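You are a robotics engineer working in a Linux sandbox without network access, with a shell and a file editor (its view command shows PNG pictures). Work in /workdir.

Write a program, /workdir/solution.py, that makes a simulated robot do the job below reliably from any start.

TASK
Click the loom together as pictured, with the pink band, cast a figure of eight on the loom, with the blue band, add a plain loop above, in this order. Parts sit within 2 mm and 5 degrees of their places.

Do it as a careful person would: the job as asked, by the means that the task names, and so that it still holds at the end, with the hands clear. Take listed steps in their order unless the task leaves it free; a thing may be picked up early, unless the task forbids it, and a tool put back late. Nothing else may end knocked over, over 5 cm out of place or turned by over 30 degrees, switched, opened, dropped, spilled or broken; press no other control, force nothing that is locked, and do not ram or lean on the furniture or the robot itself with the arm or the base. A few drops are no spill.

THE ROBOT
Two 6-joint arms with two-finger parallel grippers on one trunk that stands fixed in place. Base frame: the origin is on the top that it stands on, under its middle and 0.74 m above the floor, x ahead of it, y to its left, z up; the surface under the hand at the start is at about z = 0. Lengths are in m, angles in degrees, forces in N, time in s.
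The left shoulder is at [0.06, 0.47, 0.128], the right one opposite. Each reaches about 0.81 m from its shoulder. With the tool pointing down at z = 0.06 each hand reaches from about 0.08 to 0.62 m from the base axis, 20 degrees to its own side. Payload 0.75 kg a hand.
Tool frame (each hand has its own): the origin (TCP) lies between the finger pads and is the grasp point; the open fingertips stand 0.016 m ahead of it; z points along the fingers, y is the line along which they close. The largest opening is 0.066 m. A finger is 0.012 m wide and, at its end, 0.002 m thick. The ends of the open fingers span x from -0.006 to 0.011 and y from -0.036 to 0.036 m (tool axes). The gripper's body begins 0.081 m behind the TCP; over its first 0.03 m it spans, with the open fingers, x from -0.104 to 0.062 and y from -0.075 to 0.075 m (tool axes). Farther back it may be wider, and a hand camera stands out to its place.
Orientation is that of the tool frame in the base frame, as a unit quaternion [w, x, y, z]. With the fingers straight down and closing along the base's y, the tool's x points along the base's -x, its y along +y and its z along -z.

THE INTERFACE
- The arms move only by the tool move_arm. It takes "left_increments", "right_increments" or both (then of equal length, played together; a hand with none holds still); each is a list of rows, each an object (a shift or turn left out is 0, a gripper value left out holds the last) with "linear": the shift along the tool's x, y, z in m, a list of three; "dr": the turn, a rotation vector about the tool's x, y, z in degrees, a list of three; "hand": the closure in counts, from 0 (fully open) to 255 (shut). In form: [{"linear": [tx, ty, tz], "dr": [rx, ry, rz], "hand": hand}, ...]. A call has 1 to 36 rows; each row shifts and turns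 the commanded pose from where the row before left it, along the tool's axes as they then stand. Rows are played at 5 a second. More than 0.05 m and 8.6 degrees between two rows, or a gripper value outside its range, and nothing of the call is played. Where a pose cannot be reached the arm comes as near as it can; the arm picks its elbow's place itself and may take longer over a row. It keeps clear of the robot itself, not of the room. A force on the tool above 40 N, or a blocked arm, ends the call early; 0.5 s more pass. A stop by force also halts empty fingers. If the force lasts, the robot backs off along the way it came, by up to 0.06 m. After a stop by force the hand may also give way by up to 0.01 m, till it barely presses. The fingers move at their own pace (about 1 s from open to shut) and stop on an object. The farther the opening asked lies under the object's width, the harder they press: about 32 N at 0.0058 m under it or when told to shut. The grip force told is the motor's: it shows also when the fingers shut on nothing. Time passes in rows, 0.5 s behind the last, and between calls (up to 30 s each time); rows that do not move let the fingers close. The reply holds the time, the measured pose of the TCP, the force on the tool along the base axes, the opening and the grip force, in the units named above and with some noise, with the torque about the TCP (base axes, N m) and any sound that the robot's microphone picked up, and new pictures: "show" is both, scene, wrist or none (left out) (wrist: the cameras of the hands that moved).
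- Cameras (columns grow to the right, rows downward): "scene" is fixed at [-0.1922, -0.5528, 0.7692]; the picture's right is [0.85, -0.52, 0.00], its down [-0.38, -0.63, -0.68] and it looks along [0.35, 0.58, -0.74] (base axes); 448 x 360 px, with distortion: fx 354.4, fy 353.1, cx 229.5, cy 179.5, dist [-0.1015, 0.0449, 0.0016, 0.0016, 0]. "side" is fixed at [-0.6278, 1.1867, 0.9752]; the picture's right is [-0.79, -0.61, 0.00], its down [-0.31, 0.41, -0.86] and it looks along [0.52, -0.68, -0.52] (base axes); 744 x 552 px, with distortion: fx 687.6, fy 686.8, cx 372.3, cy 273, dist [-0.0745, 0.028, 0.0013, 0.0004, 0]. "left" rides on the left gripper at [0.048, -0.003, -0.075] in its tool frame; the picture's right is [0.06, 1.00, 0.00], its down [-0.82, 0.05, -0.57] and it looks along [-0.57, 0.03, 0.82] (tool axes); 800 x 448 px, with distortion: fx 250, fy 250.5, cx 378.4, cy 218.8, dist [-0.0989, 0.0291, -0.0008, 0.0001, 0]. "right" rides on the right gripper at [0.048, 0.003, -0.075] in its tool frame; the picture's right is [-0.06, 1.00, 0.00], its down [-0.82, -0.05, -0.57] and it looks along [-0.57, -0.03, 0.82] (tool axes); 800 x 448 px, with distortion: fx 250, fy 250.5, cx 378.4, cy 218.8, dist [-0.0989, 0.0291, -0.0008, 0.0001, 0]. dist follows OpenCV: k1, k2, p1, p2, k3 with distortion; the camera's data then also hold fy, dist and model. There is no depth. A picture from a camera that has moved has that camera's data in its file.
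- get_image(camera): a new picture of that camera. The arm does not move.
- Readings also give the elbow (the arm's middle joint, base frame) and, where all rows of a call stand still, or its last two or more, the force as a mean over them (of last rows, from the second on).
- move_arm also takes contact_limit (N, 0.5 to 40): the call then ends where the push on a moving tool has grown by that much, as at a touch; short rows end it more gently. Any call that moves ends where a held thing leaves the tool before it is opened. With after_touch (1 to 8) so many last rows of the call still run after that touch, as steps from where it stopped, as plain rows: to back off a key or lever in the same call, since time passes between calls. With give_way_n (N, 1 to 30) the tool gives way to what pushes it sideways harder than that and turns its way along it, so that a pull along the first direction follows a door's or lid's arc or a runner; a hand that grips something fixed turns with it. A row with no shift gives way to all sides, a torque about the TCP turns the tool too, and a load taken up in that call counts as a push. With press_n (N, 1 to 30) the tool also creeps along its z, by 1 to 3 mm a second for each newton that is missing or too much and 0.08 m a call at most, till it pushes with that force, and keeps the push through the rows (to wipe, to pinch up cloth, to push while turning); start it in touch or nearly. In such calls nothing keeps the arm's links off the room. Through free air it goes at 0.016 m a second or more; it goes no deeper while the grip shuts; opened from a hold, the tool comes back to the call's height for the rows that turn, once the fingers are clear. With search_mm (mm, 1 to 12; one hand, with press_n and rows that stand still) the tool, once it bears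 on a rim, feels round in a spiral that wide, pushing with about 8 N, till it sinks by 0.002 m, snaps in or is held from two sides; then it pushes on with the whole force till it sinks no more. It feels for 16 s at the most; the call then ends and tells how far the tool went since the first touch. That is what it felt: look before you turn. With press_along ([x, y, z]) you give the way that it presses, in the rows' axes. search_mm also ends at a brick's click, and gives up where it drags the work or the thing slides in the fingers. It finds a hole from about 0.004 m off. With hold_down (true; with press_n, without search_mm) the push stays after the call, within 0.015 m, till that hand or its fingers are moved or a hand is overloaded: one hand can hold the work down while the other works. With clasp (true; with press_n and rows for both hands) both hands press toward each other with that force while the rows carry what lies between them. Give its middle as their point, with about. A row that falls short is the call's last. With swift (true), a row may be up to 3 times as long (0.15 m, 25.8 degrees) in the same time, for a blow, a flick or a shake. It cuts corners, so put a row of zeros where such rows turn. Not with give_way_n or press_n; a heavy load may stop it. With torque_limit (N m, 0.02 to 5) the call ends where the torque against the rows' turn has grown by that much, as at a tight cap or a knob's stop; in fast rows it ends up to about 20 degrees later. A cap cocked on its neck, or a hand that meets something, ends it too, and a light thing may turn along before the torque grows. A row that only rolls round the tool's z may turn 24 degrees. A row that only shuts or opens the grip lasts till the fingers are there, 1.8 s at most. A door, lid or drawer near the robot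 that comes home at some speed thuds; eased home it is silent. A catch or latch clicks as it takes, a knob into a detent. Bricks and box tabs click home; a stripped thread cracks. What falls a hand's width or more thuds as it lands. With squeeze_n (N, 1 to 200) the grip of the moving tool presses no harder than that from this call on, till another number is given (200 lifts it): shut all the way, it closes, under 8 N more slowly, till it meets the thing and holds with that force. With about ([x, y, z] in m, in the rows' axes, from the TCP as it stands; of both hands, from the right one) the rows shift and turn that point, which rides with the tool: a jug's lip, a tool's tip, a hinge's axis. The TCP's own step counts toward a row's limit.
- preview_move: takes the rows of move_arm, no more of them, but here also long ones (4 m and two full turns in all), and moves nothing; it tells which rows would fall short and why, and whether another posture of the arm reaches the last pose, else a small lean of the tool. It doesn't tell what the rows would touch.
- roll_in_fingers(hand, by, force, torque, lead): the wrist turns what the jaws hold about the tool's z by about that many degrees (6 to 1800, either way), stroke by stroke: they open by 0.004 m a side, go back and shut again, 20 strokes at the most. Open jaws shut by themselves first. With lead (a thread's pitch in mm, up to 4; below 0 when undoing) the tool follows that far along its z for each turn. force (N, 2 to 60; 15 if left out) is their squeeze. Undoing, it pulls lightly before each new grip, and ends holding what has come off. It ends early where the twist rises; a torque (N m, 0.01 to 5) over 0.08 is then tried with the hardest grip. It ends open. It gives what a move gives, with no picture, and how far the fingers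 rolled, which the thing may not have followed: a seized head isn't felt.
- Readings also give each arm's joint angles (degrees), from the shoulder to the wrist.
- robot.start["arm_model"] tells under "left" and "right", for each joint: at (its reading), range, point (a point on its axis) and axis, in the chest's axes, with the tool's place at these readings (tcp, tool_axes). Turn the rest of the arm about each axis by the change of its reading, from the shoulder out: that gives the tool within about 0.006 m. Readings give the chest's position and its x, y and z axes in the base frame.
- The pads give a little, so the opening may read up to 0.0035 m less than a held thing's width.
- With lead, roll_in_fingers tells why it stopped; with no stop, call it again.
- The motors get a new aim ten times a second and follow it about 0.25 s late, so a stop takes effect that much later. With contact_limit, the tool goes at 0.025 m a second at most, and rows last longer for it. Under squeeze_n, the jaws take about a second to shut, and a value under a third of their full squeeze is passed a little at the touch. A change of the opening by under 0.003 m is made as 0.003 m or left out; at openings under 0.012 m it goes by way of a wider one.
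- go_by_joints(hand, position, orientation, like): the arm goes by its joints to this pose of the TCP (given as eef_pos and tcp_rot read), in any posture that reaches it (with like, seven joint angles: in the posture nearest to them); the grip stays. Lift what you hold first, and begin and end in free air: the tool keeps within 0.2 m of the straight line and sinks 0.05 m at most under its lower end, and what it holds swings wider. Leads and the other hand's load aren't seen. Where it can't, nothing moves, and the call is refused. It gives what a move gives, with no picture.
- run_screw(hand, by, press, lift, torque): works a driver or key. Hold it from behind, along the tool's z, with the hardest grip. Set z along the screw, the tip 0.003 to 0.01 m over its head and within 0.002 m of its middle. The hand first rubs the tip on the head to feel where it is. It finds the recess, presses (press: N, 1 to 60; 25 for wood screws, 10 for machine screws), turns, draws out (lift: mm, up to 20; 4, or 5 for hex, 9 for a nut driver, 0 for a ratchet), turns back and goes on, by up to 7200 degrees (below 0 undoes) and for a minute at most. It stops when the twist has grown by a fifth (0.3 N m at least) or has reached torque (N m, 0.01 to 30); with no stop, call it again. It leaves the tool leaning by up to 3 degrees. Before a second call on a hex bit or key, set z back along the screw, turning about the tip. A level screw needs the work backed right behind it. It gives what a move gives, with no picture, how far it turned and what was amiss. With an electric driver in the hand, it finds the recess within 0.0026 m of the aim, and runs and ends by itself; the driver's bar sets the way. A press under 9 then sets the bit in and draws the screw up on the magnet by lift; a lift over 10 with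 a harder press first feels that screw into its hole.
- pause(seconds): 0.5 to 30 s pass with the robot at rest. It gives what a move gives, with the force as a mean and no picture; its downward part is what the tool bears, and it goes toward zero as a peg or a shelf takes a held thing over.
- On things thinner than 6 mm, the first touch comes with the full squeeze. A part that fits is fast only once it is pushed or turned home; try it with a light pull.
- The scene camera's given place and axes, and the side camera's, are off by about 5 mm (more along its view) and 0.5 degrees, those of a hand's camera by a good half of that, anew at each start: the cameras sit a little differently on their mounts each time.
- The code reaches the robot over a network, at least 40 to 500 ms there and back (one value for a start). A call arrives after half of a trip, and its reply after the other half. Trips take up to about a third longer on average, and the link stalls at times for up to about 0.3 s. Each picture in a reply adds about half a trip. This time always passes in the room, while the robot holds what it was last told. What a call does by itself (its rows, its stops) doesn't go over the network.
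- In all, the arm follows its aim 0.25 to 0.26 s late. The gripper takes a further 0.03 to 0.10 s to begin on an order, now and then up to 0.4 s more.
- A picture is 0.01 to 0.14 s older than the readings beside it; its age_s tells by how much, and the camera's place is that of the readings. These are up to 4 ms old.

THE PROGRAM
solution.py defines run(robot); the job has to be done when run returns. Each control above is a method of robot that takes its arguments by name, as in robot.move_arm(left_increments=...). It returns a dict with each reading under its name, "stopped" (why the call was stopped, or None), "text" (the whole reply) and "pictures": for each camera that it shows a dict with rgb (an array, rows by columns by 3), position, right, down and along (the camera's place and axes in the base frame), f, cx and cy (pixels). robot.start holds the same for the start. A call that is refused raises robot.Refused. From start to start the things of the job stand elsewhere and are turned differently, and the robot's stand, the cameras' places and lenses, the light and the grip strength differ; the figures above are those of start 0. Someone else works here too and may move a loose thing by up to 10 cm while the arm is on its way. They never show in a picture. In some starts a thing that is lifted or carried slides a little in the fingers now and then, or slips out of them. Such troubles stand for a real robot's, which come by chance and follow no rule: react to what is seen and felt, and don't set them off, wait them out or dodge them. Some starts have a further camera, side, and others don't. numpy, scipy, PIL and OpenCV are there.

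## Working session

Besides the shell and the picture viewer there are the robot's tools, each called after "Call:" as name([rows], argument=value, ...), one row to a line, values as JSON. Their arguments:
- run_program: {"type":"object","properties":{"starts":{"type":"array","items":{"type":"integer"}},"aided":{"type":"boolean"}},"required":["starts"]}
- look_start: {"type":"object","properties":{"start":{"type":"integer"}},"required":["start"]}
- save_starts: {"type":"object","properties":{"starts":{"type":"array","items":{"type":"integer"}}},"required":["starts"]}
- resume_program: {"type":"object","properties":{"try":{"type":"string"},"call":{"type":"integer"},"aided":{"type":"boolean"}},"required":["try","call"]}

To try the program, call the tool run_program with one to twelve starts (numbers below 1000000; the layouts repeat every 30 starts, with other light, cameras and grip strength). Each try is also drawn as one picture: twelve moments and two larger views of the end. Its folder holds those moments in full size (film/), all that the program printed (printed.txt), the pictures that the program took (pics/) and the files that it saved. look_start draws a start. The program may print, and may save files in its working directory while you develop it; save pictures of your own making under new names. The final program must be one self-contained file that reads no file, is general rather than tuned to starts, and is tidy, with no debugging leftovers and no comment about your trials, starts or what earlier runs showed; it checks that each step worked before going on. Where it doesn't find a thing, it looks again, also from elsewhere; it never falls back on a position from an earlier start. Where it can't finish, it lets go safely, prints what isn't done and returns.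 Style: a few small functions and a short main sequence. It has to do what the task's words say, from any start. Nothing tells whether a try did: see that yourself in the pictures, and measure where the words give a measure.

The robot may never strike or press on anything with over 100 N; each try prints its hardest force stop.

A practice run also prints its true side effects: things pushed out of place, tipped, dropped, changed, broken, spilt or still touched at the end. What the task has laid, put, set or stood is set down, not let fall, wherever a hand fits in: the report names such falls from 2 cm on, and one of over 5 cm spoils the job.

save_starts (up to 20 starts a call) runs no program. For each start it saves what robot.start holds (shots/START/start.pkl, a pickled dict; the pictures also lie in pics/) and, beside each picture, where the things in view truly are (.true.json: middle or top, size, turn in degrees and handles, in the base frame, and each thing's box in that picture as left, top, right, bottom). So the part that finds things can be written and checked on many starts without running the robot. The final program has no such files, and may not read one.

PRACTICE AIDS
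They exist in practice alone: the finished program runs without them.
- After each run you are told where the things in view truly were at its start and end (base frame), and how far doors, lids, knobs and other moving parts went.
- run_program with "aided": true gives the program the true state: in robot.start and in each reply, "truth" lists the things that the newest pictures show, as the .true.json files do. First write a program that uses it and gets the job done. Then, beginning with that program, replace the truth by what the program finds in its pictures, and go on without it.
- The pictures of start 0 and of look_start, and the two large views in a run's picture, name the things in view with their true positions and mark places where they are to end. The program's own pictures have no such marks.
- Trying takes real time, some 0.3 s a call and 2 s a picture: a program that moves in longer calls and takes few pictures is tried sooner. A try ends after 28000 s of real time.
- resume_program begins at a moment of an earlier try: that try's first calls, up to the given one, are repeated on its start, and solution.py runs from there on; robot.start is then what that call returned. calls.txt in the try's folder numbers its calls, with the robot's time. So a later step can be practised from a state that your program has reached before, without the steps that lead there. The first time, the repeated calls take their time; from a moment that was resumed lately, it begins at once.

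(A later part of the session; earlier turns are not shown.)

```bash
cd /workdir; cat src/25_parts* src/40_scene*
```

```text
# ---------------------------------------------------------------- the parts as they look

def mirrored(corners):
    """Corners (mm) and their mirror images in x and y."""
    return np.concatenate([np.array(corners, float) * [x, y, 1] for x in (-1, 1) for y in (-1, 1)]) * MM


def circle(x, radius, z, count=12):
    angles = np.linspace(0, 2 * np.pi, count, endpoint=False)
    return np.c_[x + radius * np.cos(angles), radius * np.sin(angles), np.full(count, z)] * MM


# A cross piece as convex solids: tabs, floor, box, side walls and studs.
STUD = 16.2
CROSS_SOLIDS = ([mirrored([(x, y, z) for x, y in corners for z in (0, top)])
                 for corners, top in (([(21.35, 2.7), (18.6, 4.5)], 0.7), ([(14.2, 4.5), (10.6, 7)], 0.7), ([(8.3, 7)], 8.85))]
                + [mirrored([(10.6, 0.7, 0), (10.6, 0.7, 8.85)]) + [0, y * MM, 0] for y in (-6.3, 6.3)]
                + [np.r_[circle(x, 2.9, 0.7), circle(x, 2.9, 4.9), circle(x, 1.55, 7.4)] for x in (-STUD, STUD)])


def silhouette(view, pose, solids):
    """Points on the visible outline of a union of convex solids, with tangents and outward sides."""
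    outlines = [solid[cv2.convexHull(np.float32(view.project(solid, pose)), returnPoints=False)[:, 0]]
                for solid in solids]
    hulls = [np.float32(view.project(corners, pose)) for corners in outlines]
    rows = []
    for corners, own in zip(outlines, hulls):
        for a, b in zip(corners, np.roll(corners, -1, 0)):
            count = int(norm(b - a) / (0.7 * MM)) + 1
            points = a + (np.arange(count)[:, None] + 0.5) / count * (b - a)
            rows += [(point, (b - a) / norm(b - a), (point - corners.mean(0)) / MM)
                     for point, pixel in zip(points, view.project(points, pose))
                     if all(cv2.pointPolygonTest(hull, pixel, True) < 0.05 for hull in hulls if hull is not own)]
    rows = np.array(rows)
    return rows[sample(view.free, view.project(rows[:, 0], pose)[None])[0] > 0.99].transpose(1, 0, 2)


def purple(colours):
    """How purple colours are: about 0.4 to 1 on a cross piece and 0 beside it."""
    red, green, blue = np.moveaxis(colours, -1, 0)
    return (np.minimum(red, blue) - green) / (colours.max(-1) + 10)


def fit_cross(view, guess, doubt, reaches=(16, 8, 4, 2, 2)):
    """A cross piece's pose from its outline, or None."""
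    def judge(colours):
        red, green, blue = np.moveaxis(colours, -1, 0)
        return ((red + blue) / 2 - green) / 60, purple(colours) > 0.2, purple(colours) < 0.12

    camera, _, count = fit_camera(view, inv(guess) @ view.pose, np.eye(4), doubt, reaches,
                                  lambda pose: silhouette(view, pose, CROSS_SOLIDS), judge)
    view.count = count  #DBG
    return view.pose @ inv(camera) if count > 40 else None


def painted(view, pose, solids):
    """The pixels that convex solids cover."""
    mask = np.zeros(view.picture.shape[:2], np.uint8)
    for solid in solids:
        cv2.fillConvexPoly(mask, cv2.convexHull(np.int32(view.project(carry(pose, solid)).round())), 1)
    return mask > 0


def purple_patches(view, known):
    """Labels of the purple patches in a picture, without the cross pieces at these known poses."""
    colour = purple(cv2.blur(view.rgb, (3, 3)))
    mask = ndimage.binary_closing(ndimage.binary_propagation(colour > 0.25, mask=colour > 0.1), np.ones((3, 3)))
    for pose in known:
        if carry(inv(view.pose), pose[:3, 3])[2] > 0.04:
            mask[painted(view, pose, [mirrored([(24, 10, -2), (24, 10, 12)])])] = 0
    return ndimage.label(ndimage.binary_fill_holes(mask))[0]


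def spot_crosses(view, patches, height):
    """Level frames in the middles of the cross pieces that a picture shows whole, were they at this height."""
    inside = ndimage.binary_erosion(view.free, iterations=2)
    places = []
    for rows, columns in ndimage.value_indices(patches, ignore_value=0).values():
        if 40 < len(rows) < 12000 and inside[rows, columns].all():
            spots = view.on_plane(np.c_[columns, rows], height)[:, :2]
            spread, axes = np.linalg.eigh(np.cov(spots.T))
            if 8 * MM < np.sqrt(spread[1]) < 15 * MM and 2 * MM < np.sqrt(abs(spread[0])) < 8 * MM:
                places.append(flat(*spots.mean(0), np.degrees(np.arctan2(axes[1, 1], axes[0, 1])), height))
    return places


# A peg bar as upright cylinders (mm): place along it, radius, bottom and top.
PEGS, PEG_TOP, BORE = np.arange(-50, 51, 20), 23.0, 3.0
BAR_CYLINDERS = np.array([(x, 4.4, 1.5 * (abs(x) == 30), 8.5) for x in range(-50, 51, 10)]
                         + [(x, *size) for x in PEGS for size in ((2.6, 8.5, 21), (3.3, 21, PEG_TOP))])
ON_ITS_SIDE = shift(0, 11.5 * MM, 4.5 * MM) @ turn('x', 92)


def bar_edges(eye):
    """Points and tangents of the edges that a bar shows to an eye in its frame; those seen through it are left out."""
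    rows = []
    for x, radius, bottom, top in BAR_CYLINDERS:
        rims = [(radius, bottom), (radius, top)] + [(BORE, bottom), (BORE, top)] * (x not in PEGS)
        rows += [(point, np.cross([0, 0, 1], point - [x * MM, 0, 0])) for size, z in rims for point in circle(x, size, z, 24)
                 if z < 20 or point[0] / MM < x + 1]
        across = np.cross([0, 0, 1], eye - [x * MM, 0, 0])
        rows += [(np.array([x, 0, z]) * MM + side * radius * MM * across / norm(across), [0, 0, MM])
                 for side in (-1, 1) for z in np.arange(bottom + 0.5, top)]
    points, tangents = np.transpose(rows, (1, 0, 2))
    rays = points[:, None] / MM + np.arange(0.5, 30)[:, None] * ((eye - points) / norm(eye - points, axis=1)[:, None])[:, None]
    seen = np.ones(len(points), bool)
    for x, radius, bottom, top in BAR_CYLINDERS:
        off = np.hypot(rays[..., 0] - x, rays[..., 1])
        seen &= ~((off < radius - 0.1) & (off > (BORE + 0.1) * (x not in PEGS)) & (rays[..., 2] > bottom) & (rays[..., 2] < top)).any(1)
    return points[seen], tangents[seen]


def edge_match(view, pose, points, tangents, steps, blur=0.9):
    """How well the picture's grain runs along a model's edges (0 to 1), for each of these steps from its pose."""
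    along = view.project(carry(pose, points + 0.05 * tangents)) - view.project(carry(pose, points))
    right, down = (along / norm(along, axis=1, keepdims=True)).T
    steps = np.asarray(steps) * UNITS
    moved = points @ Rotation.from_rotvec(steps[:, 3:]).as_matrix().transpose(0, 2, 1) + steps[:, None, :3]
    found = sample(np.dstack([cv2.GaussianBlur(view.grain, (0, 0), blur), view.free]), view.project(moved, inv(pose) @ view.pose))
    match = found[..., 0] * (down ** 2 - right ** 2) - found[..., 1] * 2 * right * down
    return match.sum(1) / np.maximum(found[..., 2].sum(1), 0.4 * len(points))


def fit_bar(view, guess, doubt):
    """The pose near a guess at which a bar's edges lie best on the picture's, and how much they stand out."""
    points, tangents = bar_edges(inv(guess)[:3] @ view.pose[:, 3])
    random, doubt = np.random.default_rng(0), np.asarray(doubt, float)
    steps = random.normal(size=(3000, 6)) * doubt
    for blur, spread, thin in ((1.6, 0.8, 3), (1.2, 0.4, 2), (0.9, 0.2, 1), (0.9, 0.1, 1), (0.9, 0, 1)):
        match = edge_match(view, guess, points[::thin], tangents[::thin], steps, blur)
        best = steps[np.argsort(0.002 * ((steps / doubt) ** 2).sum(1) - match)[:20]]
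        steps = np.r_[best, np.repeat(best, 12, 0) + random.normal(size=(240, 6)) * np.minimum(spread, doubt / 2)]
    pose = guess @ nudge(best[0])
    shifts = np.array([0, -10, 10, -20, 20] if doubt[0] > 3 else [0])
    here, *beside = (edge_match(view, pose, points, tangents, np.outer(shifts + off, np.eye(6)[0])) for off in (0, -5, 5))
    return pose @ shift(shifts[here.argmax()] * MM), (here - np.mean(beside, 0))[here.argmax()]


def sparkle(view):
    """Fine detail, which gives a clear bar away on the plain table."""
    grey = cv2.GaussianBlur(view.rgb.mean(-1), (0, 0), 0.7)
    plain = np.float32(cv2.medianBlur(np.uint8(grey), 7))
    detail = abs(grey - plain)
    return cv2.GaussianBlur(np.clip(20 * (detail - 2 * np.median(detail) - 0.5) / (plain + 20), 0, 1), (0, 0), 1)


def spot_combs(detail, known, step):
    """Cells, yaws and scores of comb shapes in a map of fine detail; known marks the cells that count."""
    ticks = np.arange(-0.066, 0.0661, step) / MM
    best, yaws = np.zeros(detail.shape), np.zeros(detail.shape)
    for yaw in range(0, 360, 4):
        along, across, _ = np.moveaxis(carry(turn('z', -yaw), np.dstack([*np.meshgrid(ticks, ticks, indexing='ij'), 0 * ticks[None].repeat(len(ticks), 0)])), -1, 0)
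        barrels = (abs(along) < 54.5) & (abs(across - 7) < 4.5)
        pegs = (abs(along) < 54.5) & (abs(along % 20 - 10) < 3.3) & (abs(across + 5) < 7)
        around = (abs(along) < 63) & (abs(across) < 18) & ~ndimage.binary_dilation(barrels | pegs)
        barrels, pegs, around = (cv2.filter2D(np.float32(detail * known), -1, np.float32(mask / mask.sum()))
                                 for mask in (barrels, pegs, around))
        score = np.sqrt(np.maximum(barrels - around, 0) * np.maximum(pegs - around, 0))
        yaws[score > best] = yaw
        best = np.maximum(best, score)
    peaks = np.argwhere((best == ndimage.maximum_filter(best, int(0.03 / step))) & (best > 0.02))
    return sorted(((best[i, j], (i, j), yaws[i, j]) for i, j in peaks), reverse=True)

# ---------------------------------------------------------------- the table

MAP_STEP = 0.002
MAP_X, MAP_Y = np.arange(-0.24, 0.6, MAP_STEP), np.arange(-0.7, 0.7, MAP_STEP)
MAP = np.stack(np.meshgrid(MAP_X, MAP_Y, [0.0], indexing='ij'), -1)[:, :, 0]
# The robot's own feet, shoulders and mast, as upright cylinders: x, y to both sides, radius, height.
FIXTURES = [(0.06, 0.47, 0.105, 0.04), (-0.08, 0.47, 0.09, 0.09), (0.06, 0.47, 0.06, 0.2),
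            (0.0, 0.0, 0.057, 0.085), (-0.025, 0.0, 0.03, 1.0), (-0.065, 0.0, 0.03, 1.0), (-0.105, 0.0, 0.03, 1.0)]
TABLE_HALF, STAND = 0.68, 0.11
# The board and the band stand, as boxes: how far ahead of the board's middle, and a top corner (mm).
FITTINGS = [(0, (43, 141, 11)), (0, (12, 163, 6)), (0, (25, 101, 17)),
            (STAND, (14, 52, 15)), (STAND, (13, 73, 6)), (STAND, (3, 36, 25))]
PARK, HUB = (0.27, 0.47, 0.24), (0.24, 0.25, 0.18)
SURVEY = [(0.3, 0.4, -15), (0.3, 0.14, -15), (0.24, 0.3, 0), (0.2, 0.14, 0), (0.08, 0.2, 0), (-0.03, 0.22, 10)]


def mapped(views, measure, height=0.0, cells=MAP):
    """For each cell of the table map, the mean of measure(view) over the views that show it, the nearest first."""
    total, weights = np.zeros(cells.shape[:2]), np.full(cells.shape[:2], 1e-9)
    for view in views:
        pixels = view.project(cells + [0, 0, height])
        weight = sample(view.free, pixels) / norm(cells - view.pose[:3, 3], axis=-1) ** 4
        total += weight * sample(np.float32(measure(view)), pixels)
        weights += weight
    return total / weights


def shows_table(view):
    colours = cv2.blur(view.rgb, (3, 3))
    blue, magenta = view.tints(colours)
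    return (abs(blue) < 0.075) & (abs(magenta) < 0.05) & (colours.mean(-1) > 60)


def shows_board(view):
    colours = cv2.blur(view.rgb, (3, 3))
    blue, magenta = view.tints(colours)
    return (blue > 0.3) & (abs(magenta) < 0.15) & (colours.mean(-1) > 55)


def on_map(values, points):
    return ndimage.map_coordinates(values, ((points[:, :2] - MAP[0, 0, :2]) / MAP_STEP).T, order=0, mode='nearest')


def enter_solid(heights, corners):
    """Enter the solid between these corners in a map of heights."""
    cells = np.int32(((corners[:, 1::-1] - MAP[0, 0, 1::-1]) / MAP_STEP).round())
    inside = cv2.fillConvexPoly(np.zeros(heights.shape, np.uint8), cv2.convexHull(cells), 1) > 0
    heights[inside] = np.maximum(heights[inside], corners[:, 2].max())


def open_table(views):
    """The cells of the map where these pictures show bare table, or small things on it."""
    return ndimage.minimum_filter(ndimage.maximum_filter(mapped(views, shows_table) > 0.7, 21), 21)


def upright_at(place, arm):
    """The tool pointing down at a place on this arm's side."""
    return shift(*np.multiply(place, [1, arm.sign, 1])) @ DOWN


class Scene:
    """What is known of the table: the board's pose, bare places and how high things stand."""

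    def __init__(self, robot):
        self.robot = robot
        self.arms = [Arm(robot, 'left'), Arm(robot, 'right')]
        self.board = self.casting = None
        self.fixed = self.heights = np.zeros(MAP.shape[:2])
        self.table = np.zeros(MAP.shape[:2], bool)
        self.loose, self.seated, self.failed = [], [], []
        self.sides = -0.62, 0.62

    def travel(self, arm, goal, **options):
        """Take the hand through free air by the lowest way that clears everything, taking new aim near its end."""
        if not arm.reaches(goal, -1):
            raise Trouble('a place is out of reach')
        last = arm.solve(goal)
        hub = np.r_[arm.solve(upright_at(HUB, arm))[:5], (arm.joints[5] + last[5]) / 2]
        routes = [[last]]
        for middle, height in product(([], [hub]), (0.055, 0.07, 0.085, 0.105, 0.13, 0.18)):
            up, down = (arm.solve(arm.lifted(pose, height - pose[2, 3])) for pose in (arm.pose, goal))
            routes.append([up, *middle, down, last])
        hull = np.r_[HAND_HULL, finger_points(arm.width), finger_points(options.get('opening', 0)), arm.load]
        heights = ndimage.maximum_filter(self.heights, 15)

        def cost(route):
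            way = way_through([arm.joints, *route])
            beside, room = np.transpose([[self.clearance(arm, joints, hull, tops) for tops in (heights, self.heights)] for joints in way]) / MM
            top = max(arm.pose_at(joints)[2, 3] for joints in way)
            return (np.clip(20 - beside, 0, 30) ** 2 + 10 * np.clip(-room, 0, 30) ** 2).sum() + len(way) + 0.5 * top / MM

        routes.sort(key=cost)
        way = way_through([arm.joints, *next(filter(arm.may_go, routes), routes[0])])
        TRACE.append(('travel', SPY.n, [round(self.clearance(arm, joints, hull, heights) / MM) for joints in way], round(max(arm.pose_at(joints)[2, 3] for joints in way) / MM)))  #DBG
        if len(way) > 7:
            arm.follow(way_through([arm.joints, *way[:-4]]), **options)
            way, options = way_through([arm.joints, *way[-4:]]), {}
        arm.follow(way, **options)
        TRACE.append(('arrived', SPY.n, (arm.pose - goal)[:3, 3] / MM))  #DBG
        if norm((arm.pose - goal)[:3, 3]) > 0.025:
            raise Trouble('the %s arm did not get where it should' % arm.side)

    def park(self, arm):
        """Take an arm out of the way; tells whether it had to move."""
        arm.tweak = np.eye(4)
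        away = norm((arm.pose - upright_at(PARK, arm))[:3, 3]) > 0.03
        if away:
            self.travel(arm, upright_at(PARK, arm))
        return away

    def make_way(self, arm):
        return self.park(self.arms[arm.sign > 0])

    def survey(self, arm):
        """Pictures of this arm's half of the table."""
        views = []
        for x, y, tilt in SURVEY:
            self.travel(arm, flat(x, y * arm.sign, 0, 0.21) @ turn('y', tilt) @ DOWN, opening=FULL_OPEN)
            views.append(arm.look())
        return views

    def map_heights(self, views):
        """Behind any wide edge beyond the band stand, something is taken to rise like a leaning card."""
        ahead, aside, _ = np.moveaxis(carry(inv(self.board), MAP), -1, 0)
        edges = mapped(views, lambda view: ndimage.minimum_filter(shows_table(view), 3) | (purple(view.rgb) > 0.1)) < 0.6
        behind = np.maximum.accumulate(edges & (ahead > STAND + 0.04 * (abs(aside) < 0.1)) | (ahead > 0.25))
        hidden = ndimage.binary_opening(ndimage.maximum_filter(behind, (1, 9)), np.ones((1, 90)))
        self.fixed = ndimage.maximum_filter(np.minimum(2 * np.cumsum(hidden, 0) * MAP_STEP + 0.012 * hidden, 0.27), (3, 29))
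        self.sides = [side * max(TABLE_HALF + side * self.board[1, 3], 0.62) for side in (-1, 1)]
        self.fixed[-1] = self.fixed[:, (MAP_Y < max(self.sides[0], MAP_Y[1])) | (MAP_Y > min(self.sides[1], MAP_Y[-2]))] = 1
        self.table = open_table(views)
        for ahead, corner in FITTINGS:
            enter_solid(self.fixed, carry(self.board @ shift(ahead), mirrored([corner])))
        for x, y, radius, top in FIXTURES:
            self.fixed[np.hypot(MAP[..., 0] - x, abs(MAP[..., 1]) - y) < radius] = top
        self.map_parts()

    def map_parts(self, without=None):
        self.heights = self.fixed.copy()
        for part in self.loose + self.seated:
            if part is not without:
                enter_solid(self.heights, carry(part.pose, part.hull))

    def parts(self, kind):
        return [part for part in self.loose + self.seated if isinstance(part, kind)]

    def height_at(self, points):
        return on_map(self.heights, points)

    def clearance(self, arm, joints, hull=HAND_HULL, heights=None):
        """By how much the hand clears everything on the table, and the elbow the table's sides."""
        points, elbow = carry(arm.pose_at(joints), hull), arm.elbow(joints)[1]
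        below = on_map(self.heights if heights is None else heights, points)
        return min((points[:, 2] - below).min(), elbow - self.sides[0], self.sides[1] - elbow)

    def allows(self, arm, pose, room=0.012, margin=3.0):
        """Whether the hand can take a pose, unless things went wrong there twice."""
        failures = sum(hand is arm and norm((pose - place)[:3] * [0.1, 0.1, 0.1, 1]) < 0.05 for hand, place in self.failed)
        return failures < 2 and arm.reaches(pose, margin) and self.clearance(arm, arm.solve(pose)) > room

    def permits(self, arm, poses):
        """Whether the robot's own guard lets the tool take these poses, one after the other."""
        stops = [arm.solve(pose) for pose in [upright_at(HUB, arm), arm.lifted(poses[0], 0.13 - poses[0][2, 3])] + poses]
        return arm.may_go(stops) or self.make_way(arm) and arm.may_go(stops)

    def viewpoint(self, arm, eyes, sights):
        """A pose of the tool with its camera at one of these places, from which it sees all these points."""
        def candidates():
            for eye, tilt in product(eyes, (0, 20, -20, 40)):
                poses = [flat(*eye[:2], yaw, eye[2]) @ turn('y', tilt) @ DOWN @ shift(*-arm.mount[:3, 3]) for yaw in range(0, 360, 20)]
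                poses = [pose for pose in poses if arm.sees(pose, sights).all() and self.allows(arm, pose, 0.035, 4)]
                poses = [pose for pose in poses if self.clearance(arm, arm.solve(pose), finger_points(FULL_OPEN)) > 0.025]
                yield from sorted(poses, key=lambda pose: norm(arm.solve(pose) - arm.joints))[:1]

        for pose in islice(candidates(), 6):
            if self.permits(arm, [pose]):
                return pose
        raise Trouble('a place cannot be looked at')

    def views_across(self, place, distance, corner, first=None):
        """Slanting pictures of a level rectangle (corner in mm) from both of its sides, by whichever hand can take them."""
        sights, views = carry(place, mirrored([(*corner, 0), (0, 0, 0)])), []
        for side in (1, -1):
            eyes = [carry(place @ turn('z', yaw) @ turn('x', side * slant), [0, 0, distance * far])
                    for slant, far in ((45, 1), (35, 1.2), (20, 1.2)) for yaw in (0, 25, -25)]
            for arm in sorted(self.arms, key=lambda arm: norm(arm.shoulder - place[:3, 3]) * (arm is not first)):
                with suppress(Trouble):
                    pose = self.viewpoint(arm, eyes, sights)
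                    self.make_way(arm)
                    self.travel(arm, pose, opening=FULL_OPEN)
                    views.append(arm.look())
                    break
        return views

    def find_board(self, views):
        """A first guess of the board's pose: the blue-grey patch of its size."""
        blue = mapped(views, shows_board, BOARD_TOP) > 0.4
        labels, count = ndimage.label(ndimage.binary_opening(ndimage.binary_closing(blue, iterations=4), iterations=6))
        guesses = []
        for label in range(1, count + 1):
            centre, size, angle = cv2.minAreaRect(np.float32(MAP[labels == label][:, :2] / MM))
            miss = norm(np.sort(size) * MM - 2 * BOARD_HALF)
            guesses.append((miss, *np.array(centre) * MM, wrap(2 * (angle + 90 * (size[0] > size[1]))) / 2))
        if not guesses or min(guesses)[0] > 0.12:
            return None
        return flat(*min(guesses)[1:])

    def board_views(self, arm, count=8):
        """Pictures of the board from postures that differ as much as they can."""
        poses = [self.board @ flat(0, aside * arm.sign, yaw, height) @ turn('y', tilt) @ DOWN @ shift(-back)
                 for aside in (0.03, 0.1, 0.17, 0.24) for yaw in range(0, 360, 45)
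                 for tilt, height, back in ((0, 0.07, 0.02), (0, 0.13, 0.03), (30, 0.09, 0.03), (-20, 0.09, 0.0))]
        poses = [pose for pose in poses if self.allows(arm, pose, 0.04, 6)]
        rim = carry(self.board, [[x * BOARD_HALF[0], y * BOARD_HALF[1], 0] for x in (-1, 1) for y in (-1, -0.5, 0, 0.5, 1)])
        poses = [pose for pose in poses if arm.sees(pose, rim).sum() > 6]
        joints = np.array([arm.solve(pose) for pose in poses]).reshape(-1, 6)
        if len(poses) < 4:
            raise Trouble('the board cannot be seen from enough sides')
        chosen = [int(abs(joints[:, 5]).argmin())]
        while len(chosen) < min(count, len(poses)):
            apart = norm((joints[:, None] - joints[chosen]) * [2, 1, 1, 1, 1, 0.4], axis=-1)
            chosen.append(int(apart.min(1).argmax()))
        views = []
        for index in sorted(chosen, key=lambda i: joints[i, 5]):
            self.travel(arm, poses[index])
            views.append(arm.look())
        return views

    def calibrate(self, views):
        """Fit joint offsets, camera mounts and the board's pose to pictures of the board and of the fingers."""
        mounts, board = [arm.mount for arm in self.arms], self.board
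        doubt = np.r_[np.tile([2.5] * 6 + [2, 3, 4, 0.3, 0.3, 0.3] + [4, 2, 0.7, 0.2, 0.25, 0.01], 2), 30, 30, 10]

        def adopt(x):
            for arm, mount, part in zip(self.arms, mounts, (x[:18], x[18:36])):
                arm.offsets, arm.mount = part[:6], mount @ nudge(part[6:12])
                arm.stand = shift(*arm.shoulder) @ nudge(part[12:]) @ shift(*-arm.shoulder)
            self.board = board @ nudge([x[36], x[37], 0, 0, 0, x[38]])

        def camera(view):
            return inv(self.board) @ view.arm.pose_at(view.joints) @ view.arm.mount

        def weigh(information, noise):
            return np.linalg.cholesky(inv(inv(information + 1e-6 * np.eye(6)) + np.diag(np.square(noise)))).T

        def misses(x):
            adopt(x)
            return np.concatenate([x / doubt] + [weight @ step_between(seen, view.arm.mount if own else camera(view))
                                                 for view, own, seen, weight in sights])

        fingers = []
        for view in views:
            seen, information, count = fit_fingers(view, view.arm.mount)
            if count > 50:
                fingers.append((view, True, seen, weigh(information, [0.6] * 3 + [0.1] * 3)))
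        x = np.zeros(39)
        for spread, reaches in ((15, (60, 35, 20, 10, 5, 3)), (5, (20, 10, 5, 3)), (2, (8, 4, 3))):
            sights = list(fingers)
            for view in views:
                seen, information, count = fit_board(view, camera(view), [spread] * 3 + [spread / 3] * 3, reaches)
                if count > 60:
                    sights.append((view, False, seen, weigh(information, [0.3] * 3 + [0.09] * 3)))
            fit = least_squares(misses, x, loss='soft_l1', max_nfev=12, diff_step=None, x_scale=doubt)
            x = fit.x
            adopt(x)
            cost = fit.cost  #DBG
        for view in views:
            view.pose = self.board @ camera(view)
        note_calibration(self, sights, views); say('calib', len(fingers), len(sights) - len(fingers), round(cost))  #DBG

    def prepare(self):
        """Look the table over and calibrate both arms; gives the pictures of the table."""
        views = []
        for arm in self.arms:
            self.park(arm)
        for arm in self.arms:
            own = self.survey(arm)
            arm.table_tint = np.median(np.concatenate(
                [np.reshape([tint[:150:4, 200:600:4] for tint in view.tints()], (2, -1)) for view in own], 1), 1)
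            views += own
            self.park(arm)
        self.board = self.find_board(views)
        if self.board is None:
            raise Trouble('the loom board was not found')
        self.map_heights(views)
        close = []
        for arm in self.arms:
            close += self.board_views(arm)
            self.park(arm)
        self.calibrate(views + close)
        self.map_heights(views)
        return views
```

```bash
cd /workdir; cat src/45_search* src/50_handling*
```

```text
# ---------------------------------------------------------------- the parts as they are found and held

# The tool's pose on a part, the opening to come with, the width to expect and the squeeze.
Grip = namedtuple('Grip', 'pose opening width squeeze')


def reach_down(lean, yaw):
    """The tool's pose round the lowest point of its fingertips, leaning about the line along which they close."""
    corner = TIP + np.array([(lean != 0) + 4.5 * np.sign(lean), 0, 0]) * MM
    return turn('z', yaw) @ turn('y', -lean) @ DOWN @ shift(*-corner)


def upright(pose):
    return pose[2, 2] > 0.7


def resting(pose, across, spin):
    """The doubt about a part that rests on the table: it may only shift along it and spin."""
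    up = abs(pose[2, :3]).round()
    return np.r_[across * (1 - up), spin * up] + 0.02


class Part:
    """A loose or seated part; its frame is in the middle of its underside, with x along it."""

    def __init__(self, pose):
        self.pose = pose

    @property
    def middle(self):
        return carry(self.pose, self.hull.mean(0))

    @property
    def floor(self):
        return carry(self.pose, self.hull)[:, 2].min()

    def doubt(self):
        return resting(self.pose, 2, 3) if self.floor < 3 * MM else np.array([2, 2, 2, 3, 3, 3])

    def grips(self, pose):
        """The grips that come from above and do not reach under the part."""
        floor = carry(pose, self.hull)[:, 2].min() - 0.3 * MM
        return [grip for grip in self.home_grips + self.spare_grips if (pose @ grip.pose)[2, 2] < -0.57
                and carry(pose @ grip.pose, finger_points(grip.opening))[:, 2].min() > floor]


class Cross(Part):
    name, clear = 'cross piece', False
    hull = mirrored([(x, 7, z) for x in (10, 21) for z in (0, 8.8)])
    rests = [shift(z=height * MM) @ turn('x', roll) @ shift(z=-4.4 * MM) for roll, height in ((0, 4.4), (90, 7), (-90, 7), (180, 4.4))]
    home_grips = [Grip(shift(z=5.5 * MM) @ reach_down(0, yaw), 0.026, 0.013, 200) for yaw in (0, 180)]
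    # Leaning, by its sides or its studs; then by its tabs, at a slant that lets it be tipped over.
    spare_grips = ([Grip(shift(z=z * MM) @ reach_down(lean, yaw + way), opening, width, 15)
                    for z, way, opening, width in ((1.5, 0, 0.024, 0.013), (1.5, 90, 0.05, 0.04), (6.5, 0, 0.024, 0.013))
                    for lean in (0, 30, -30) for yaw in (0, 180)]
                   + [Grip(shift(z=4.4 * MM) @ turn('x', roll) @ shift(z=-depth * MM) @ reach_down(0, yaw), 0.052, 0.04, 15)
                      for depth, rolls in ((4.5, (45, -45)), (1.5, (135, -135))) for roll in rolls for yaw in (90, -90)])
    lead_in, play, ways, crown = 3 * MM, 0.9, (0, 180), (0, 0, 7.4 * MM)

    @staticmethod
    def fit(view, guess, doubt):
        return fit_cross(view, guess, doubt)

    @staticmethod
    def spot(scene, views):
        """Level frames where these pictures hint at a piece, those seen from nearest first."""
        known = [part.pose for part in scene.parts(Cross)]
        hints = [(norm((view.pose - place)[:3, 3]), place) for view in views
                 for place in spot_crosses(view, purple_patches(view, known), 4 * MM)]
        return [place for _, place in sorted(hints, key=lambda hint: hint[0]) if on_map(scene.fixed, place[None, :3, 3]) < 0.03]

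    @staticmethod
    def recognise(scene, views, place):
        """The pose of the piece that these pictures show near a place, on whichever face it lies; or None."""
        def fitted(view, patches, guess):
            pose = fit_cross(view, guess, [8, 8, 8, 2, 2, 2] + resting(guess, 0, 8))
            if pose is not None and Cross(pose).floor < 5 * MM:
                pose = fit_cross(view, flat(*Cross(pose).middle[:2], yaw_of(pose)) @ rest, resting(guess, 5, 5))
            if pose is None:
                return 0, None
            model = painted(view, pose, CROSS_SOLIDS)
            seen = np.isin(patches, patches[model]) & (patches > 0)
            return (model & seen).sum() / (model | seen).sum(), pose

        sights, known = [], [part.pose for part in scene.parts(Cross)]
        for view in views:
            patches = purple_patches(view, known)
            spots = sorted(spot_crosses(view, patches, 4 * MM), key=lambda spot: norm((spot - place)[:3, 3]))
            sights += [(view, patches, shift(z=-4 * MM) @ spot) for spot in spots[:1] if norm((spot - place)[:3, 3]) < 0.045]
        tries = []
        for rest in Cross.rests:
            tries.append([fitted(view, patches, spot @ rest) for view, patches, spot in sights])
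        say('  recognise', [v.name for v, _, _ in sights], [[round(float(c), 2) for c, _ in t] for t in tries])  #DBG
        match, pose = max(max(tries, key=lambda fits: sum(match for match, _ in fits)), key=lambda fit: fit[0], default=(0, None))
        return pose if match > 0.76 else None


class Bar(Part):
    name, clear = 'peg bar', True
    hull = mirrored([(x, 4.4, z) for x in (10, 32, 54) for z in (0, PEG_TOP)])
    rests = [ON_ITS_SIDE, ON_ITS_SIDE @ turn('z', 180), np.eye(4)]
    home_grips = [Grip(shift(z=2 * MM) @ reach_down(0, yaw), 0.022, 0.008, 200) for yaw in (0, 180)]
    # Round two neighbouring pegs, with the fingers' lowest point on the table as the bar lies.
    spare_grips = [Grip(inv(rest) @ shift(along * MM, -4.5 * MM, 0.5 * MM) @ reach_down(lean, yaw), 0.034, 0.025, 15)
                   for rest in rests[:2] for slants in (((47, 90), (-42, -90), (0, 90), (0, -90)), ((-15, 90),))
                   for along in (0, -20, 20, -40, 40) for lean, yaw in slants]
    lead_in, play, ways, crown = 6.5 * MM, 1.3, (0,), (10 * MM, 0, PEG_TOP * MM)

    @staticmethod
    def fit(view, guess, doubt):
        pose, contrast = fit_bar(view, guess, doubt)
        view.count = round(contrast, 3)  #DBG
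        return pose if contrast > 0.13 else None

    @staticmethod
    def spot(scene, views):
        """Level frames where these pictures hint at a bar, the clearest first."""
        unknown = open_table(views) & ~ndimage.binary_dilation(scene.heights > 0)
        combs = spot_combs(mapped(views, sparkle, 4.5 * MM), unknown, MAP_STEP)
        return [flat(*MAP[cell][:2], yaw) for score, cell, yaw in combs if score > 0.1]

    @staticmethod
    def recognise(scene, views, place):
        """The pose of the bar that these pictures show near a place, lying or standing; or None."""
        guesses = [place @ flat(0, aside * MM, yaw) @ rest for aside, yaw, rest in
                   ((0, 0, ON_ITS_SIDE), (0, 180, ON_ITS_SIDE), (14, 180, ON_ITS_SIDE), (7, 0, np.eye(4)), (-4, 0, np.eye(4)))]
        tries = [[fit_bar(view, guess, resting(guess, 5, 3)) for view in views] for guess in guesses]
        fits = max(tries, key=lambda fits: sum(contrast for _, contrast in fits))
        pose, contrast = max(fits, key=lambda fit: fit[1], default=(None, 0))
        say('  recognise', [v.name for v in views], [[round(float(c), 2) for _, c in t] for t in tries])  #DBG
        return pose if contrast > 0.15 else None


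def enter_part(scene, kind, pose, last):
    """Enter a part as loose.  Its ends look alike: it is taken to lie on the side, or else to point the way, that it last did."""
    part = kind(max(pose, pose @ turn('z', 180), key=lambda pose: 2 * pose[2, :2] @ last[2, :2] + pose[:3, 0] @ last[:3, 0]))
    if all(norm(part.middle - other.middle) > 0.012 for other in scene.parts(kind)):
        scene.loose.append(part)
        scene.map_parts()


def follow_hints(scene, kind, views, last, tried):
    """Enter the parts of a kind that these pictures hint at, each once it is recognised in them or in closer ones."""
    half, most = kind.hull[:, :2].max(0) / MM, len(tried) + 7 - len(scene.parts(kind))
    for place in kind.spot(scene, views):
        if len(scene.parts(kind)) < 4 and len(tried) < most and all(
                (abs(step_between(other, place)[:2]) > [1.8 * half[0], 16]).any() for other in tried):
            tried.append(place)
            pose = None if kind.clear else kind.recognise(scene, views, place)
            if pose is None or not upright(pose):
                pose = kind.recognise(scene, scene.views_across(place, 0.165, half + 8), place)
            say('  hint', place[:2, 3] / MM, round(yaw_of(place)), None if pose is None else (kind(pose).middle / MM, round(yaw_of(pose)), pose[2, :3]))  #DBG
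            if pose is not None:
                enter_part(scene, kind, pose, last)


def search(scene, kind, last, views=()):
    """Find the missing parts of a kind: in these pictures, else round the last pose of one, else outward from there."""
    grid = [np.array(spot) for spot in product((0.0, 0.2, 0.4), (-0.4, -0.2, 0.0, 0.2, 0.4))]
    spots, tried = [last[:2, 3]] + sorted(grid, key=lambda spot: norm(spot - last[:2, 3])), []
    while len(scene.parts(kind)) < 4 and (views or spots):
        say(' search', spots[:1])  #DBG
        follow_hints(scene, kind, views or scene.views_across(flat(*spots.pop(0), 0), 0.25, (60, 60)), last, tried)
        views = ()


# ---------------------------------------------------------------- planning

def over(tool):
    """The pose from which a part is looked at before it is gripped."""
    return shift(z=0.03) @ tool @ shift(-0.01)


def can_hold(scene, arm, grip, pose, bend):
    """Whether the hand fits round a part at this pose and can come and go, with its elbow bent at least so far."""
    tool = pose @ grip.pose
    if not (arm.solve(tool)[2] > bend and all(scene.allows(arm, place) for place in (tool, over(tool)))):
        return False
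    fingers = carry(tool, finger_points(grip.opening))
    return bool((scene.height_at(fingers) <= np.maximum(fingers[:, 2], 0)).all())


def holds(scene, part, pose, bend):
    return ((arm, grip) for grip in part.grips(pose) for arm in scene.arms if can_hold(scene, arm, grip, pose, bend))


def free_places(scene, hull, start, toward):
    """Level frames in which a hull is on the open table, those on the way from a point toward a pose first."""
    room = ndimage.distance_transform_edt(scene.table & (scene.heights == 0)) * MAP_STEP
    spots = MAP[::8, ::8][(room > 0.02)[::8, ::8] & (norm(MAP[::8, ::8], axis=-1) > 0.1)]
    spots = spots[np.argsort(norm(spots - start, axis=1) + 1.5 * norm(spots - toward[:3, 3], axis=1))][:500]
    yaws = sorted(range(0, 360, 30), key=lambda yaw: abs(wrap(yaw - yaw_of(toward))))
    places = (flat(x, y, yaw) for (x, y, _), yaw in product(spots, yaws))
    return (place for place in places if on_map(room, carry(place, hull)).min() > 0.015)


def plan(scene, part, seats, bend):
    """How many moves take the part to one of these seats, and the first move's arm, grip and goal; or None."""
    def permitted(arm, grip, pose):
        return scene.permits(arm, [over(pose @ grip.pose), pose @ grip.pose])

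    def places(rest):
        return (place @ rest for place in free_places(scene, carry(rest, part.hull), part.middle, seats[0]))

    def moves(options, goals):
        return ((arm, grip, goal) for goal in goals for arm, grip in options
                if (goal @ grip.pose)[2, 2] < -0.57 and can_hold(scene, arm, grip, goal, max(bend, 35) + 2))

    def finishes(pose, bend):
        return (end for end in ends if upright(pose) and can_hold(scene, *end[:2], pose, bend))

    scene.map_parts(without=part)
    ends = [(arm, grip, seat) for seat, grip, arm in product(seats, part.home_grips, scene.arms)
            if scene.allows(arm, over(seat @ grip.pose)) and arm.solve(seat @ grip.pose)[2] > 45]
    ends.sort(key=lambda end: -ease(end[0], end[2] @ end[1].pose))
    for arm, grip, seat in finishes(part.pose, bend):
        if permitted(arm, grip, part.pose) and permitted(arm, grip, seat):
            return 1, (arm, grip, seat)
    ends = [end for end in ends if permitted(*end)]
    first = list(islice((hold for hold in holds(scene, part, part.pose, bend) if permitted(*hold, part.pose)), 6))
    stands = list(islice((place for place in places(np.eye(4)) if any(finishes(place, max(bend, 35) + 2))), 300 * bool(first)))
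    for move in islice(moves(first, stands), 20):
        if permitted(*move):
            return 2, move
    for rest in sorted(part.rests, key=upright, reverse=True) if stands else []:
        for move in islice(moves(first, places(rest)), 300):
            if any(moves(list(islice(holds(scene, part, move[2], max(bend, 35) + 2), 6)), stands[::3])) and permitted(*move):
                return 3, move
    return None


def ease(arm, tool):
    """How comfortable a pose is: the arm not stretched and the wrist not wound up."""
    joints = arm.solve(tool)
    return min(joints[2], 70) - abs(joints[5]) / 30


def choose_move(scene, kind, seats):
    """The loose part of a kind that is fewest moves from these seats, the number of moves and the first of them; or None."""
    for bend in (45, 35, 20):
        plans = []
        for part in [part for part in scene.loose if isinstance(part, kind)]:
            found = plan(scene, part, seats, bend)
            plans += [(part, *found)] if found else []
            if found and found[0] == 1:
                break
        if plans:
            return min(plans, key=lambda entry: entry[1])
    return None


# ---------------------------------------------------------------- handling

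def rise(arm, height=0.03):
    goal = arm.lifted(arm.pose, height)
    for _ in range(3):
        if arm.pose[2, 3] < goal[2, 3] - 0.005:
            arm.move(goal, stride=0.012)


def descend(arm, tool):
    """Bring the open fingers down to a pose from over it."""
    arm.move(shift(z=0.014) @ tool)
    arm.settle(shift(z=0.014) @ tool, 1.5, 3.0, 3)
    for _ in range(3):
        arm.move(shift(z=0.006) @ tool, stride=0.004)
        n = len(TRACE)  #DBG
        arm.land(tool, 0.7)
        miss = (arm.pose - tool)[:3, 3] / MM
        say('  down', sum(t[0] == 'land' for t in TRACE[n:]), miss, step_between(tool, arm.pose)[3:], arm.force)  #DBG
        if -1.5 < miss[2] < 2.5 and norm(miss[:2]) < 1.5:
            break
    arm.relax()


def locate(scene, arm, part, grip):
    """Bring the hand over a part and find its pose again; where it shows faintly from there, look across it."""
    scene.travel(arm, over(part.pose @ grip.pose), opening=grip.opening)
    pose = part.fit(arm.look(), part.pose, part.doubt())
    say('  located', VIEWS[-1].name, VIEWS[-1].count, None if pose is None else step_between(part.pose, pose))  #DBG
    if pose is not None:
        return pose
    scene.map_parts()
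    views = scene.views_across(flat(*part.middle[:2], yaw_of(part.pose)), 0.165, part.hull[:, :2].max(0) / MM + 8, arm)
    poses = [pose for pose in (part.fit(view, part.pose, part.doubt()) for view in views) if pose is not None]
    say('  across', [(v.name, float(v.count)) for v in views], [step_between(part.pose, pose)[:3] for pose in poses])  #DBG
    if not poses:
        raise Trouble('a %s was not where it had been' % part.name)
    pose = poses[0] @ nudge(step_between(poses[0], poses[-1]) / 2)
    scene.make_way(arm)
    scene.map_parts(without=part)
    scene.travel(arm, over(pose @ grip.pose), opening=grip.opening)
    return pose


def pick(scene, arm, part, grip):
    """Grip a part and lift it; gives its pose in the tool's frame."""
    part.pose = locate(scene, arm, part, grip)
    descend(arm, part.pose @ grip.pose)
    arm.grip(0, grip.squeeze)
    say('  gripped', arm.width, step_between(part.pose @ grip.pose, arm.pose), arm.force)  #DBG
    if abs(arm.width - grip.width) > 0.0035:
        let_go(arm, grip.opening)
        raise Trouble('a %s was missed' % part.name)
    held = inv(arm.pose) @ part.pose
    held[1, 3] = inv(grip.pose)[1, 3]
    arm.load = carry(held, part.hull)
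    rise(arm, 0.025)
    return held


def let_go(arm, opening):
    arm.relax()
    arm.grip(opening)
    arm.load = NOTHING
    rise(arm)


def measure_held(part, grip, view, held, doubt):
    """The pose in the tool's frame of the part in the fingers, which may have slid there; None if it shows too faintly."""
    if view.width < grip.width - 0.004:
        raise Trouble('a %s slipped from the fingers' % part.name)
    for spread in (1, 4):
        pose = part.fit(view, view.arm.pose @ held, np.multiply(doubt, spread))
        say('  in hand', view.name, view.count, None if pose is None else step_between(view.arm.pose @ held, pose), view.arm.width)  #DBG
        if pose is not None:
            return inv(view.arm.pose) @ pose
    return None


def set_down(arm, tool, opening):
    """Lower the hand onto a pose from over it, till its load rests on the table, and let go there."""
    arm.move(shift(z=0.007) @ tool, stride=0.008)
    arm.land(tool, 1.5, 2 * MM)
    say('  put', step_between(tool, arm.pose), arm.force)  #DBG
    if (arm.pose - tool)[2, 3] > 0.008 and arm.force[2] < TOUCH:
        raise Trouble('the %s arm did not get down to the table' % arm.side)
    miss = (arm.pose - tool)[:2, 3]
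    let_go(arm, opening)
    return miss


def put_down(scene, arm, part, grip, held, goal):
    """Set the held part down on the table, where it is taken up in another way."""
    scene.travel(arm, shift(z=0.025) @ goal @ inv(held))
    seen = measure_held(part, grip, arm.look(), held, [1.0, 1.0, 1.0, 2, 2, 2])
    tool = goal @ inv(held if seen is None else seen)
    part.pose = shift(*set_down(arm, tool, grip.opening)) @ goal


def set_aside(scene, arm):
    """Set the hand's load down on the nearest open table, at the slant that it has."""
    slanted = turn('z', -yaw_of(arm.pose)) @ shift(*-arm.pose[:3, 3]) @ arm.pose
    hull = carry(slanted, np.r_[arm.load, finger_points(arm.width + 0.012)[:54]])
    for place in free_places(scene, hull, arm.pose[:3, 3], arm.pose):
        tool = shift(z=-hull[:, 2].min()) @ place @ slanted
        if scene.allows(arm, tool, margin=4) and arm.solve(tool)[2] > 45 and scene.permits(arm, [tool]):
            scene.travel(arm, shift(z=0.025) @ tool)
            return set_down(arm, tool, arm.width + 0.012)
    raise Trouble('there is no room on the table')


def empty_hand(scene, arm):
    """Lift the hand clear and put down whatever it still holds, which may slip on the way."""
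    for _ in range(4):
        with suppress(Trouble):
            rise(arm, 0.025)
            if len(arm.load) and arm.width > 0.0003:
                set_aside(scene, arm)
            arm.load = NOTHING
            return


def sight_board(scene, arm):
    """A picture, with the arm's calibration touched up so that it shows the board in its place."""
    view = arm.look()
    seen, _, count = fit_board(view, inv(scene.board) @ view.pose, [1.0] * 3 + [0.1] * 3, (8, 4, 3))
    if count > 60:
        arm.tweak = scene.board @ seen @ inv(view.pose) @ arm.tweak
        say('  tweak', count, (scene.board @ seen - view.pose)[:3, 3] / MM)  #DBG
        view.pose = scene.board @ seen
    return view


def press(arm, floor, most):
    """Push down ever harder until something snaps in; give up early if the tool stays high over its floor."""
    for force in range(7, most + 1, 3):
        if arm.snapped or force > 13 and (arm.pose - floor)[2, 3] > 3 * MM:
            break
        arm.push(force)
        say('  push', force, (arm.pose - floor)[:3, 3] / MM, arm.force, arm.snapped)  #DBG
    arm.relax()


def insert(scene, arm, part, grip, held, seat):
    """Line the held part up with its seat, lower it in and push, until it has snapped in or is down in it."""
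    scene.travel(arm, shift(z=0.03) @ seat @ inv(held))
    arm.snapped = False
    for x, y in ((0, 0), (0, 0), (0, 0), (0.8, 0), (-0.8, 0), (0, 0.7), (0, -0.7), (0, 0)):
        arm.move(shift(z=part.lead_in + 0.006) @ seat @ inv(held), stride=0.008)
        held = measure_held(part, grip, sight_board(scene, arm), held, [2, 0.7, 0.6, 0.5, 1, 1.5])
        if held is None:
            raise Trouble('a %s shifted in the fingers' % part.name)
        aim = seat @ shift(x * MM, y * MM)
        n = len(TRACE)  #DBG
        arm.land(shift(z=part.lead_in) @ aim @ inv(held), 0.4, part.lead_in)
        say('  landed', sum(t[0] == 'land' for t in TRACE[n:]), step_between(seat, arm.pose @ held), arm.force)  #DBG
        if norm(step_between(aim, arm.pose @ held)[:2]) < part.play:
            press(arm, aim @ inv(held), 28)
            if arm.snapped or (arm.pose @ held - seat)[2, 3] < 1.5 * MM:
                return
    raise Trouble('a %s did not go into its seat' % part.name)


def thumb_in(arm, part, tool):
    """Press a part that lies in its seat home with the shut fingertips."""
    floor = shift(*carry(part.pose, part.crown) - carry(tool, TIP)) @ tool
    arm.grip(0)
    descend(arm, shift(z=MM) @ floor)
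    press(arm, floor, 37)
    rise(arm, 0.02)


def click_in(scene, arm, part, grip, held, seat):
    """Put the held part in its seat; it counts as seated once it was heard to snap in and is not seen elsewhere."""
    insert(scene, arm, part, grip, held, seat)
    let_go(arm, grip.opening)
    pose = part.fit(sight_board(scene, arm), seat, [1, 1, 1, 0.5, 0.5, 1])
    say('  seated', arm.snapped, VIEWS[-1].name, VIEWS[-1].count, None if pose is None else step_between(seat, pose))  #DBG
    part.pose, miss = seat, np.nan if pose is None else norm(step_between(seat, pose)[:2])
    if not arm.snapped and miss < 1.3:
        thumb_in(arm, part, seat @ grip.pose)
    if not arm.snapped or miss > 3:
        raise Trouble('a %s did not snap in' % part.name)
    scene.loose.remove(part)
    scene.seated.append(part)


def recover(scene, arm, part, grip):
    """After a move has failed: note where, put down what the hand holds and find the part again."""
    scene.failed.append((arm, arm.pose))
    carried = len(arm.load)
    empty_hand(scene, arm)
    held = arm.pose @ inv(grip.pose)
    scene.loose.remove(part)
    scene.map_parts()
    search(scene, type(part), flat(*held[:2, 3], yaw_of(held)) if carried else part.pose)


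def advance(scene, part, count, move):
    """Make the first of so many moves that take a part to its seat; tells whether it is in."""
    arm, grip, goal = move
    say(part.name, count, arm.side, part.pose[:2, 3] / MM, '->', goal[:2, 3] / MM, np.round(yaw_of(goal)), 'tilt', np.round(np.degrees(np.arccos(-(part.pose @ grip.pose)[2, 2]))), 'J3', arm.solve(part.pose @ grip.pose)[2].round(), SPY.n + BASE_CALL)  #DBG
    try:
        scene.map_parts()
        scene.make_way(arm)
        scene.map_parts(without=part)
        (click_in if count == 1 else put_down)(scene, arm, part, grip, pick(scene, arm, part, grip), goal)
    except Trouble:
        trouble_seen(scene, arm, __import__('sys').exc_info()[1])  #DBG
        recover(scene, arm, part, grip)
    scene.map_parts()
    if part not in scene.seated: checkpoint(scene, 'put down')  #DBG
    return part in scene.seated


def fill_seat(scene, kind, seat):
    """Click a part of a kind into a seat; with none in reach, look for them all anew."""
    seats = [scene.board @ seat @ turn('z', yaw) for yaw in kind.ways]
    for _ in range(14):
        choice = choose_move(scene, kind, seats)
        if choice is None:
            say('NO PLAN', [p.middle / MM for p in scene.loose if isinstance(p, kind)]); checkpoint(scene, 'no plan')  #DBG
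            loose = [part for part in scene.loose if isinstance(part, kind)]
            scene.loose, scene.failed = [part for part in scene.loose if part not in loose], []
            scene.map_parts()
            search(scene, kind, loose[0].pose if loose else scene.board @ kind.rests[0])
            choice = choose_move(scene, kind, seats)
        if choice is None:
            raise Trouble('no %s is within reach' % kind.name)
        if advance(scene, *choice):
            return
    raise Trouble('no %s could be brought to its seat' % kind.name)
```

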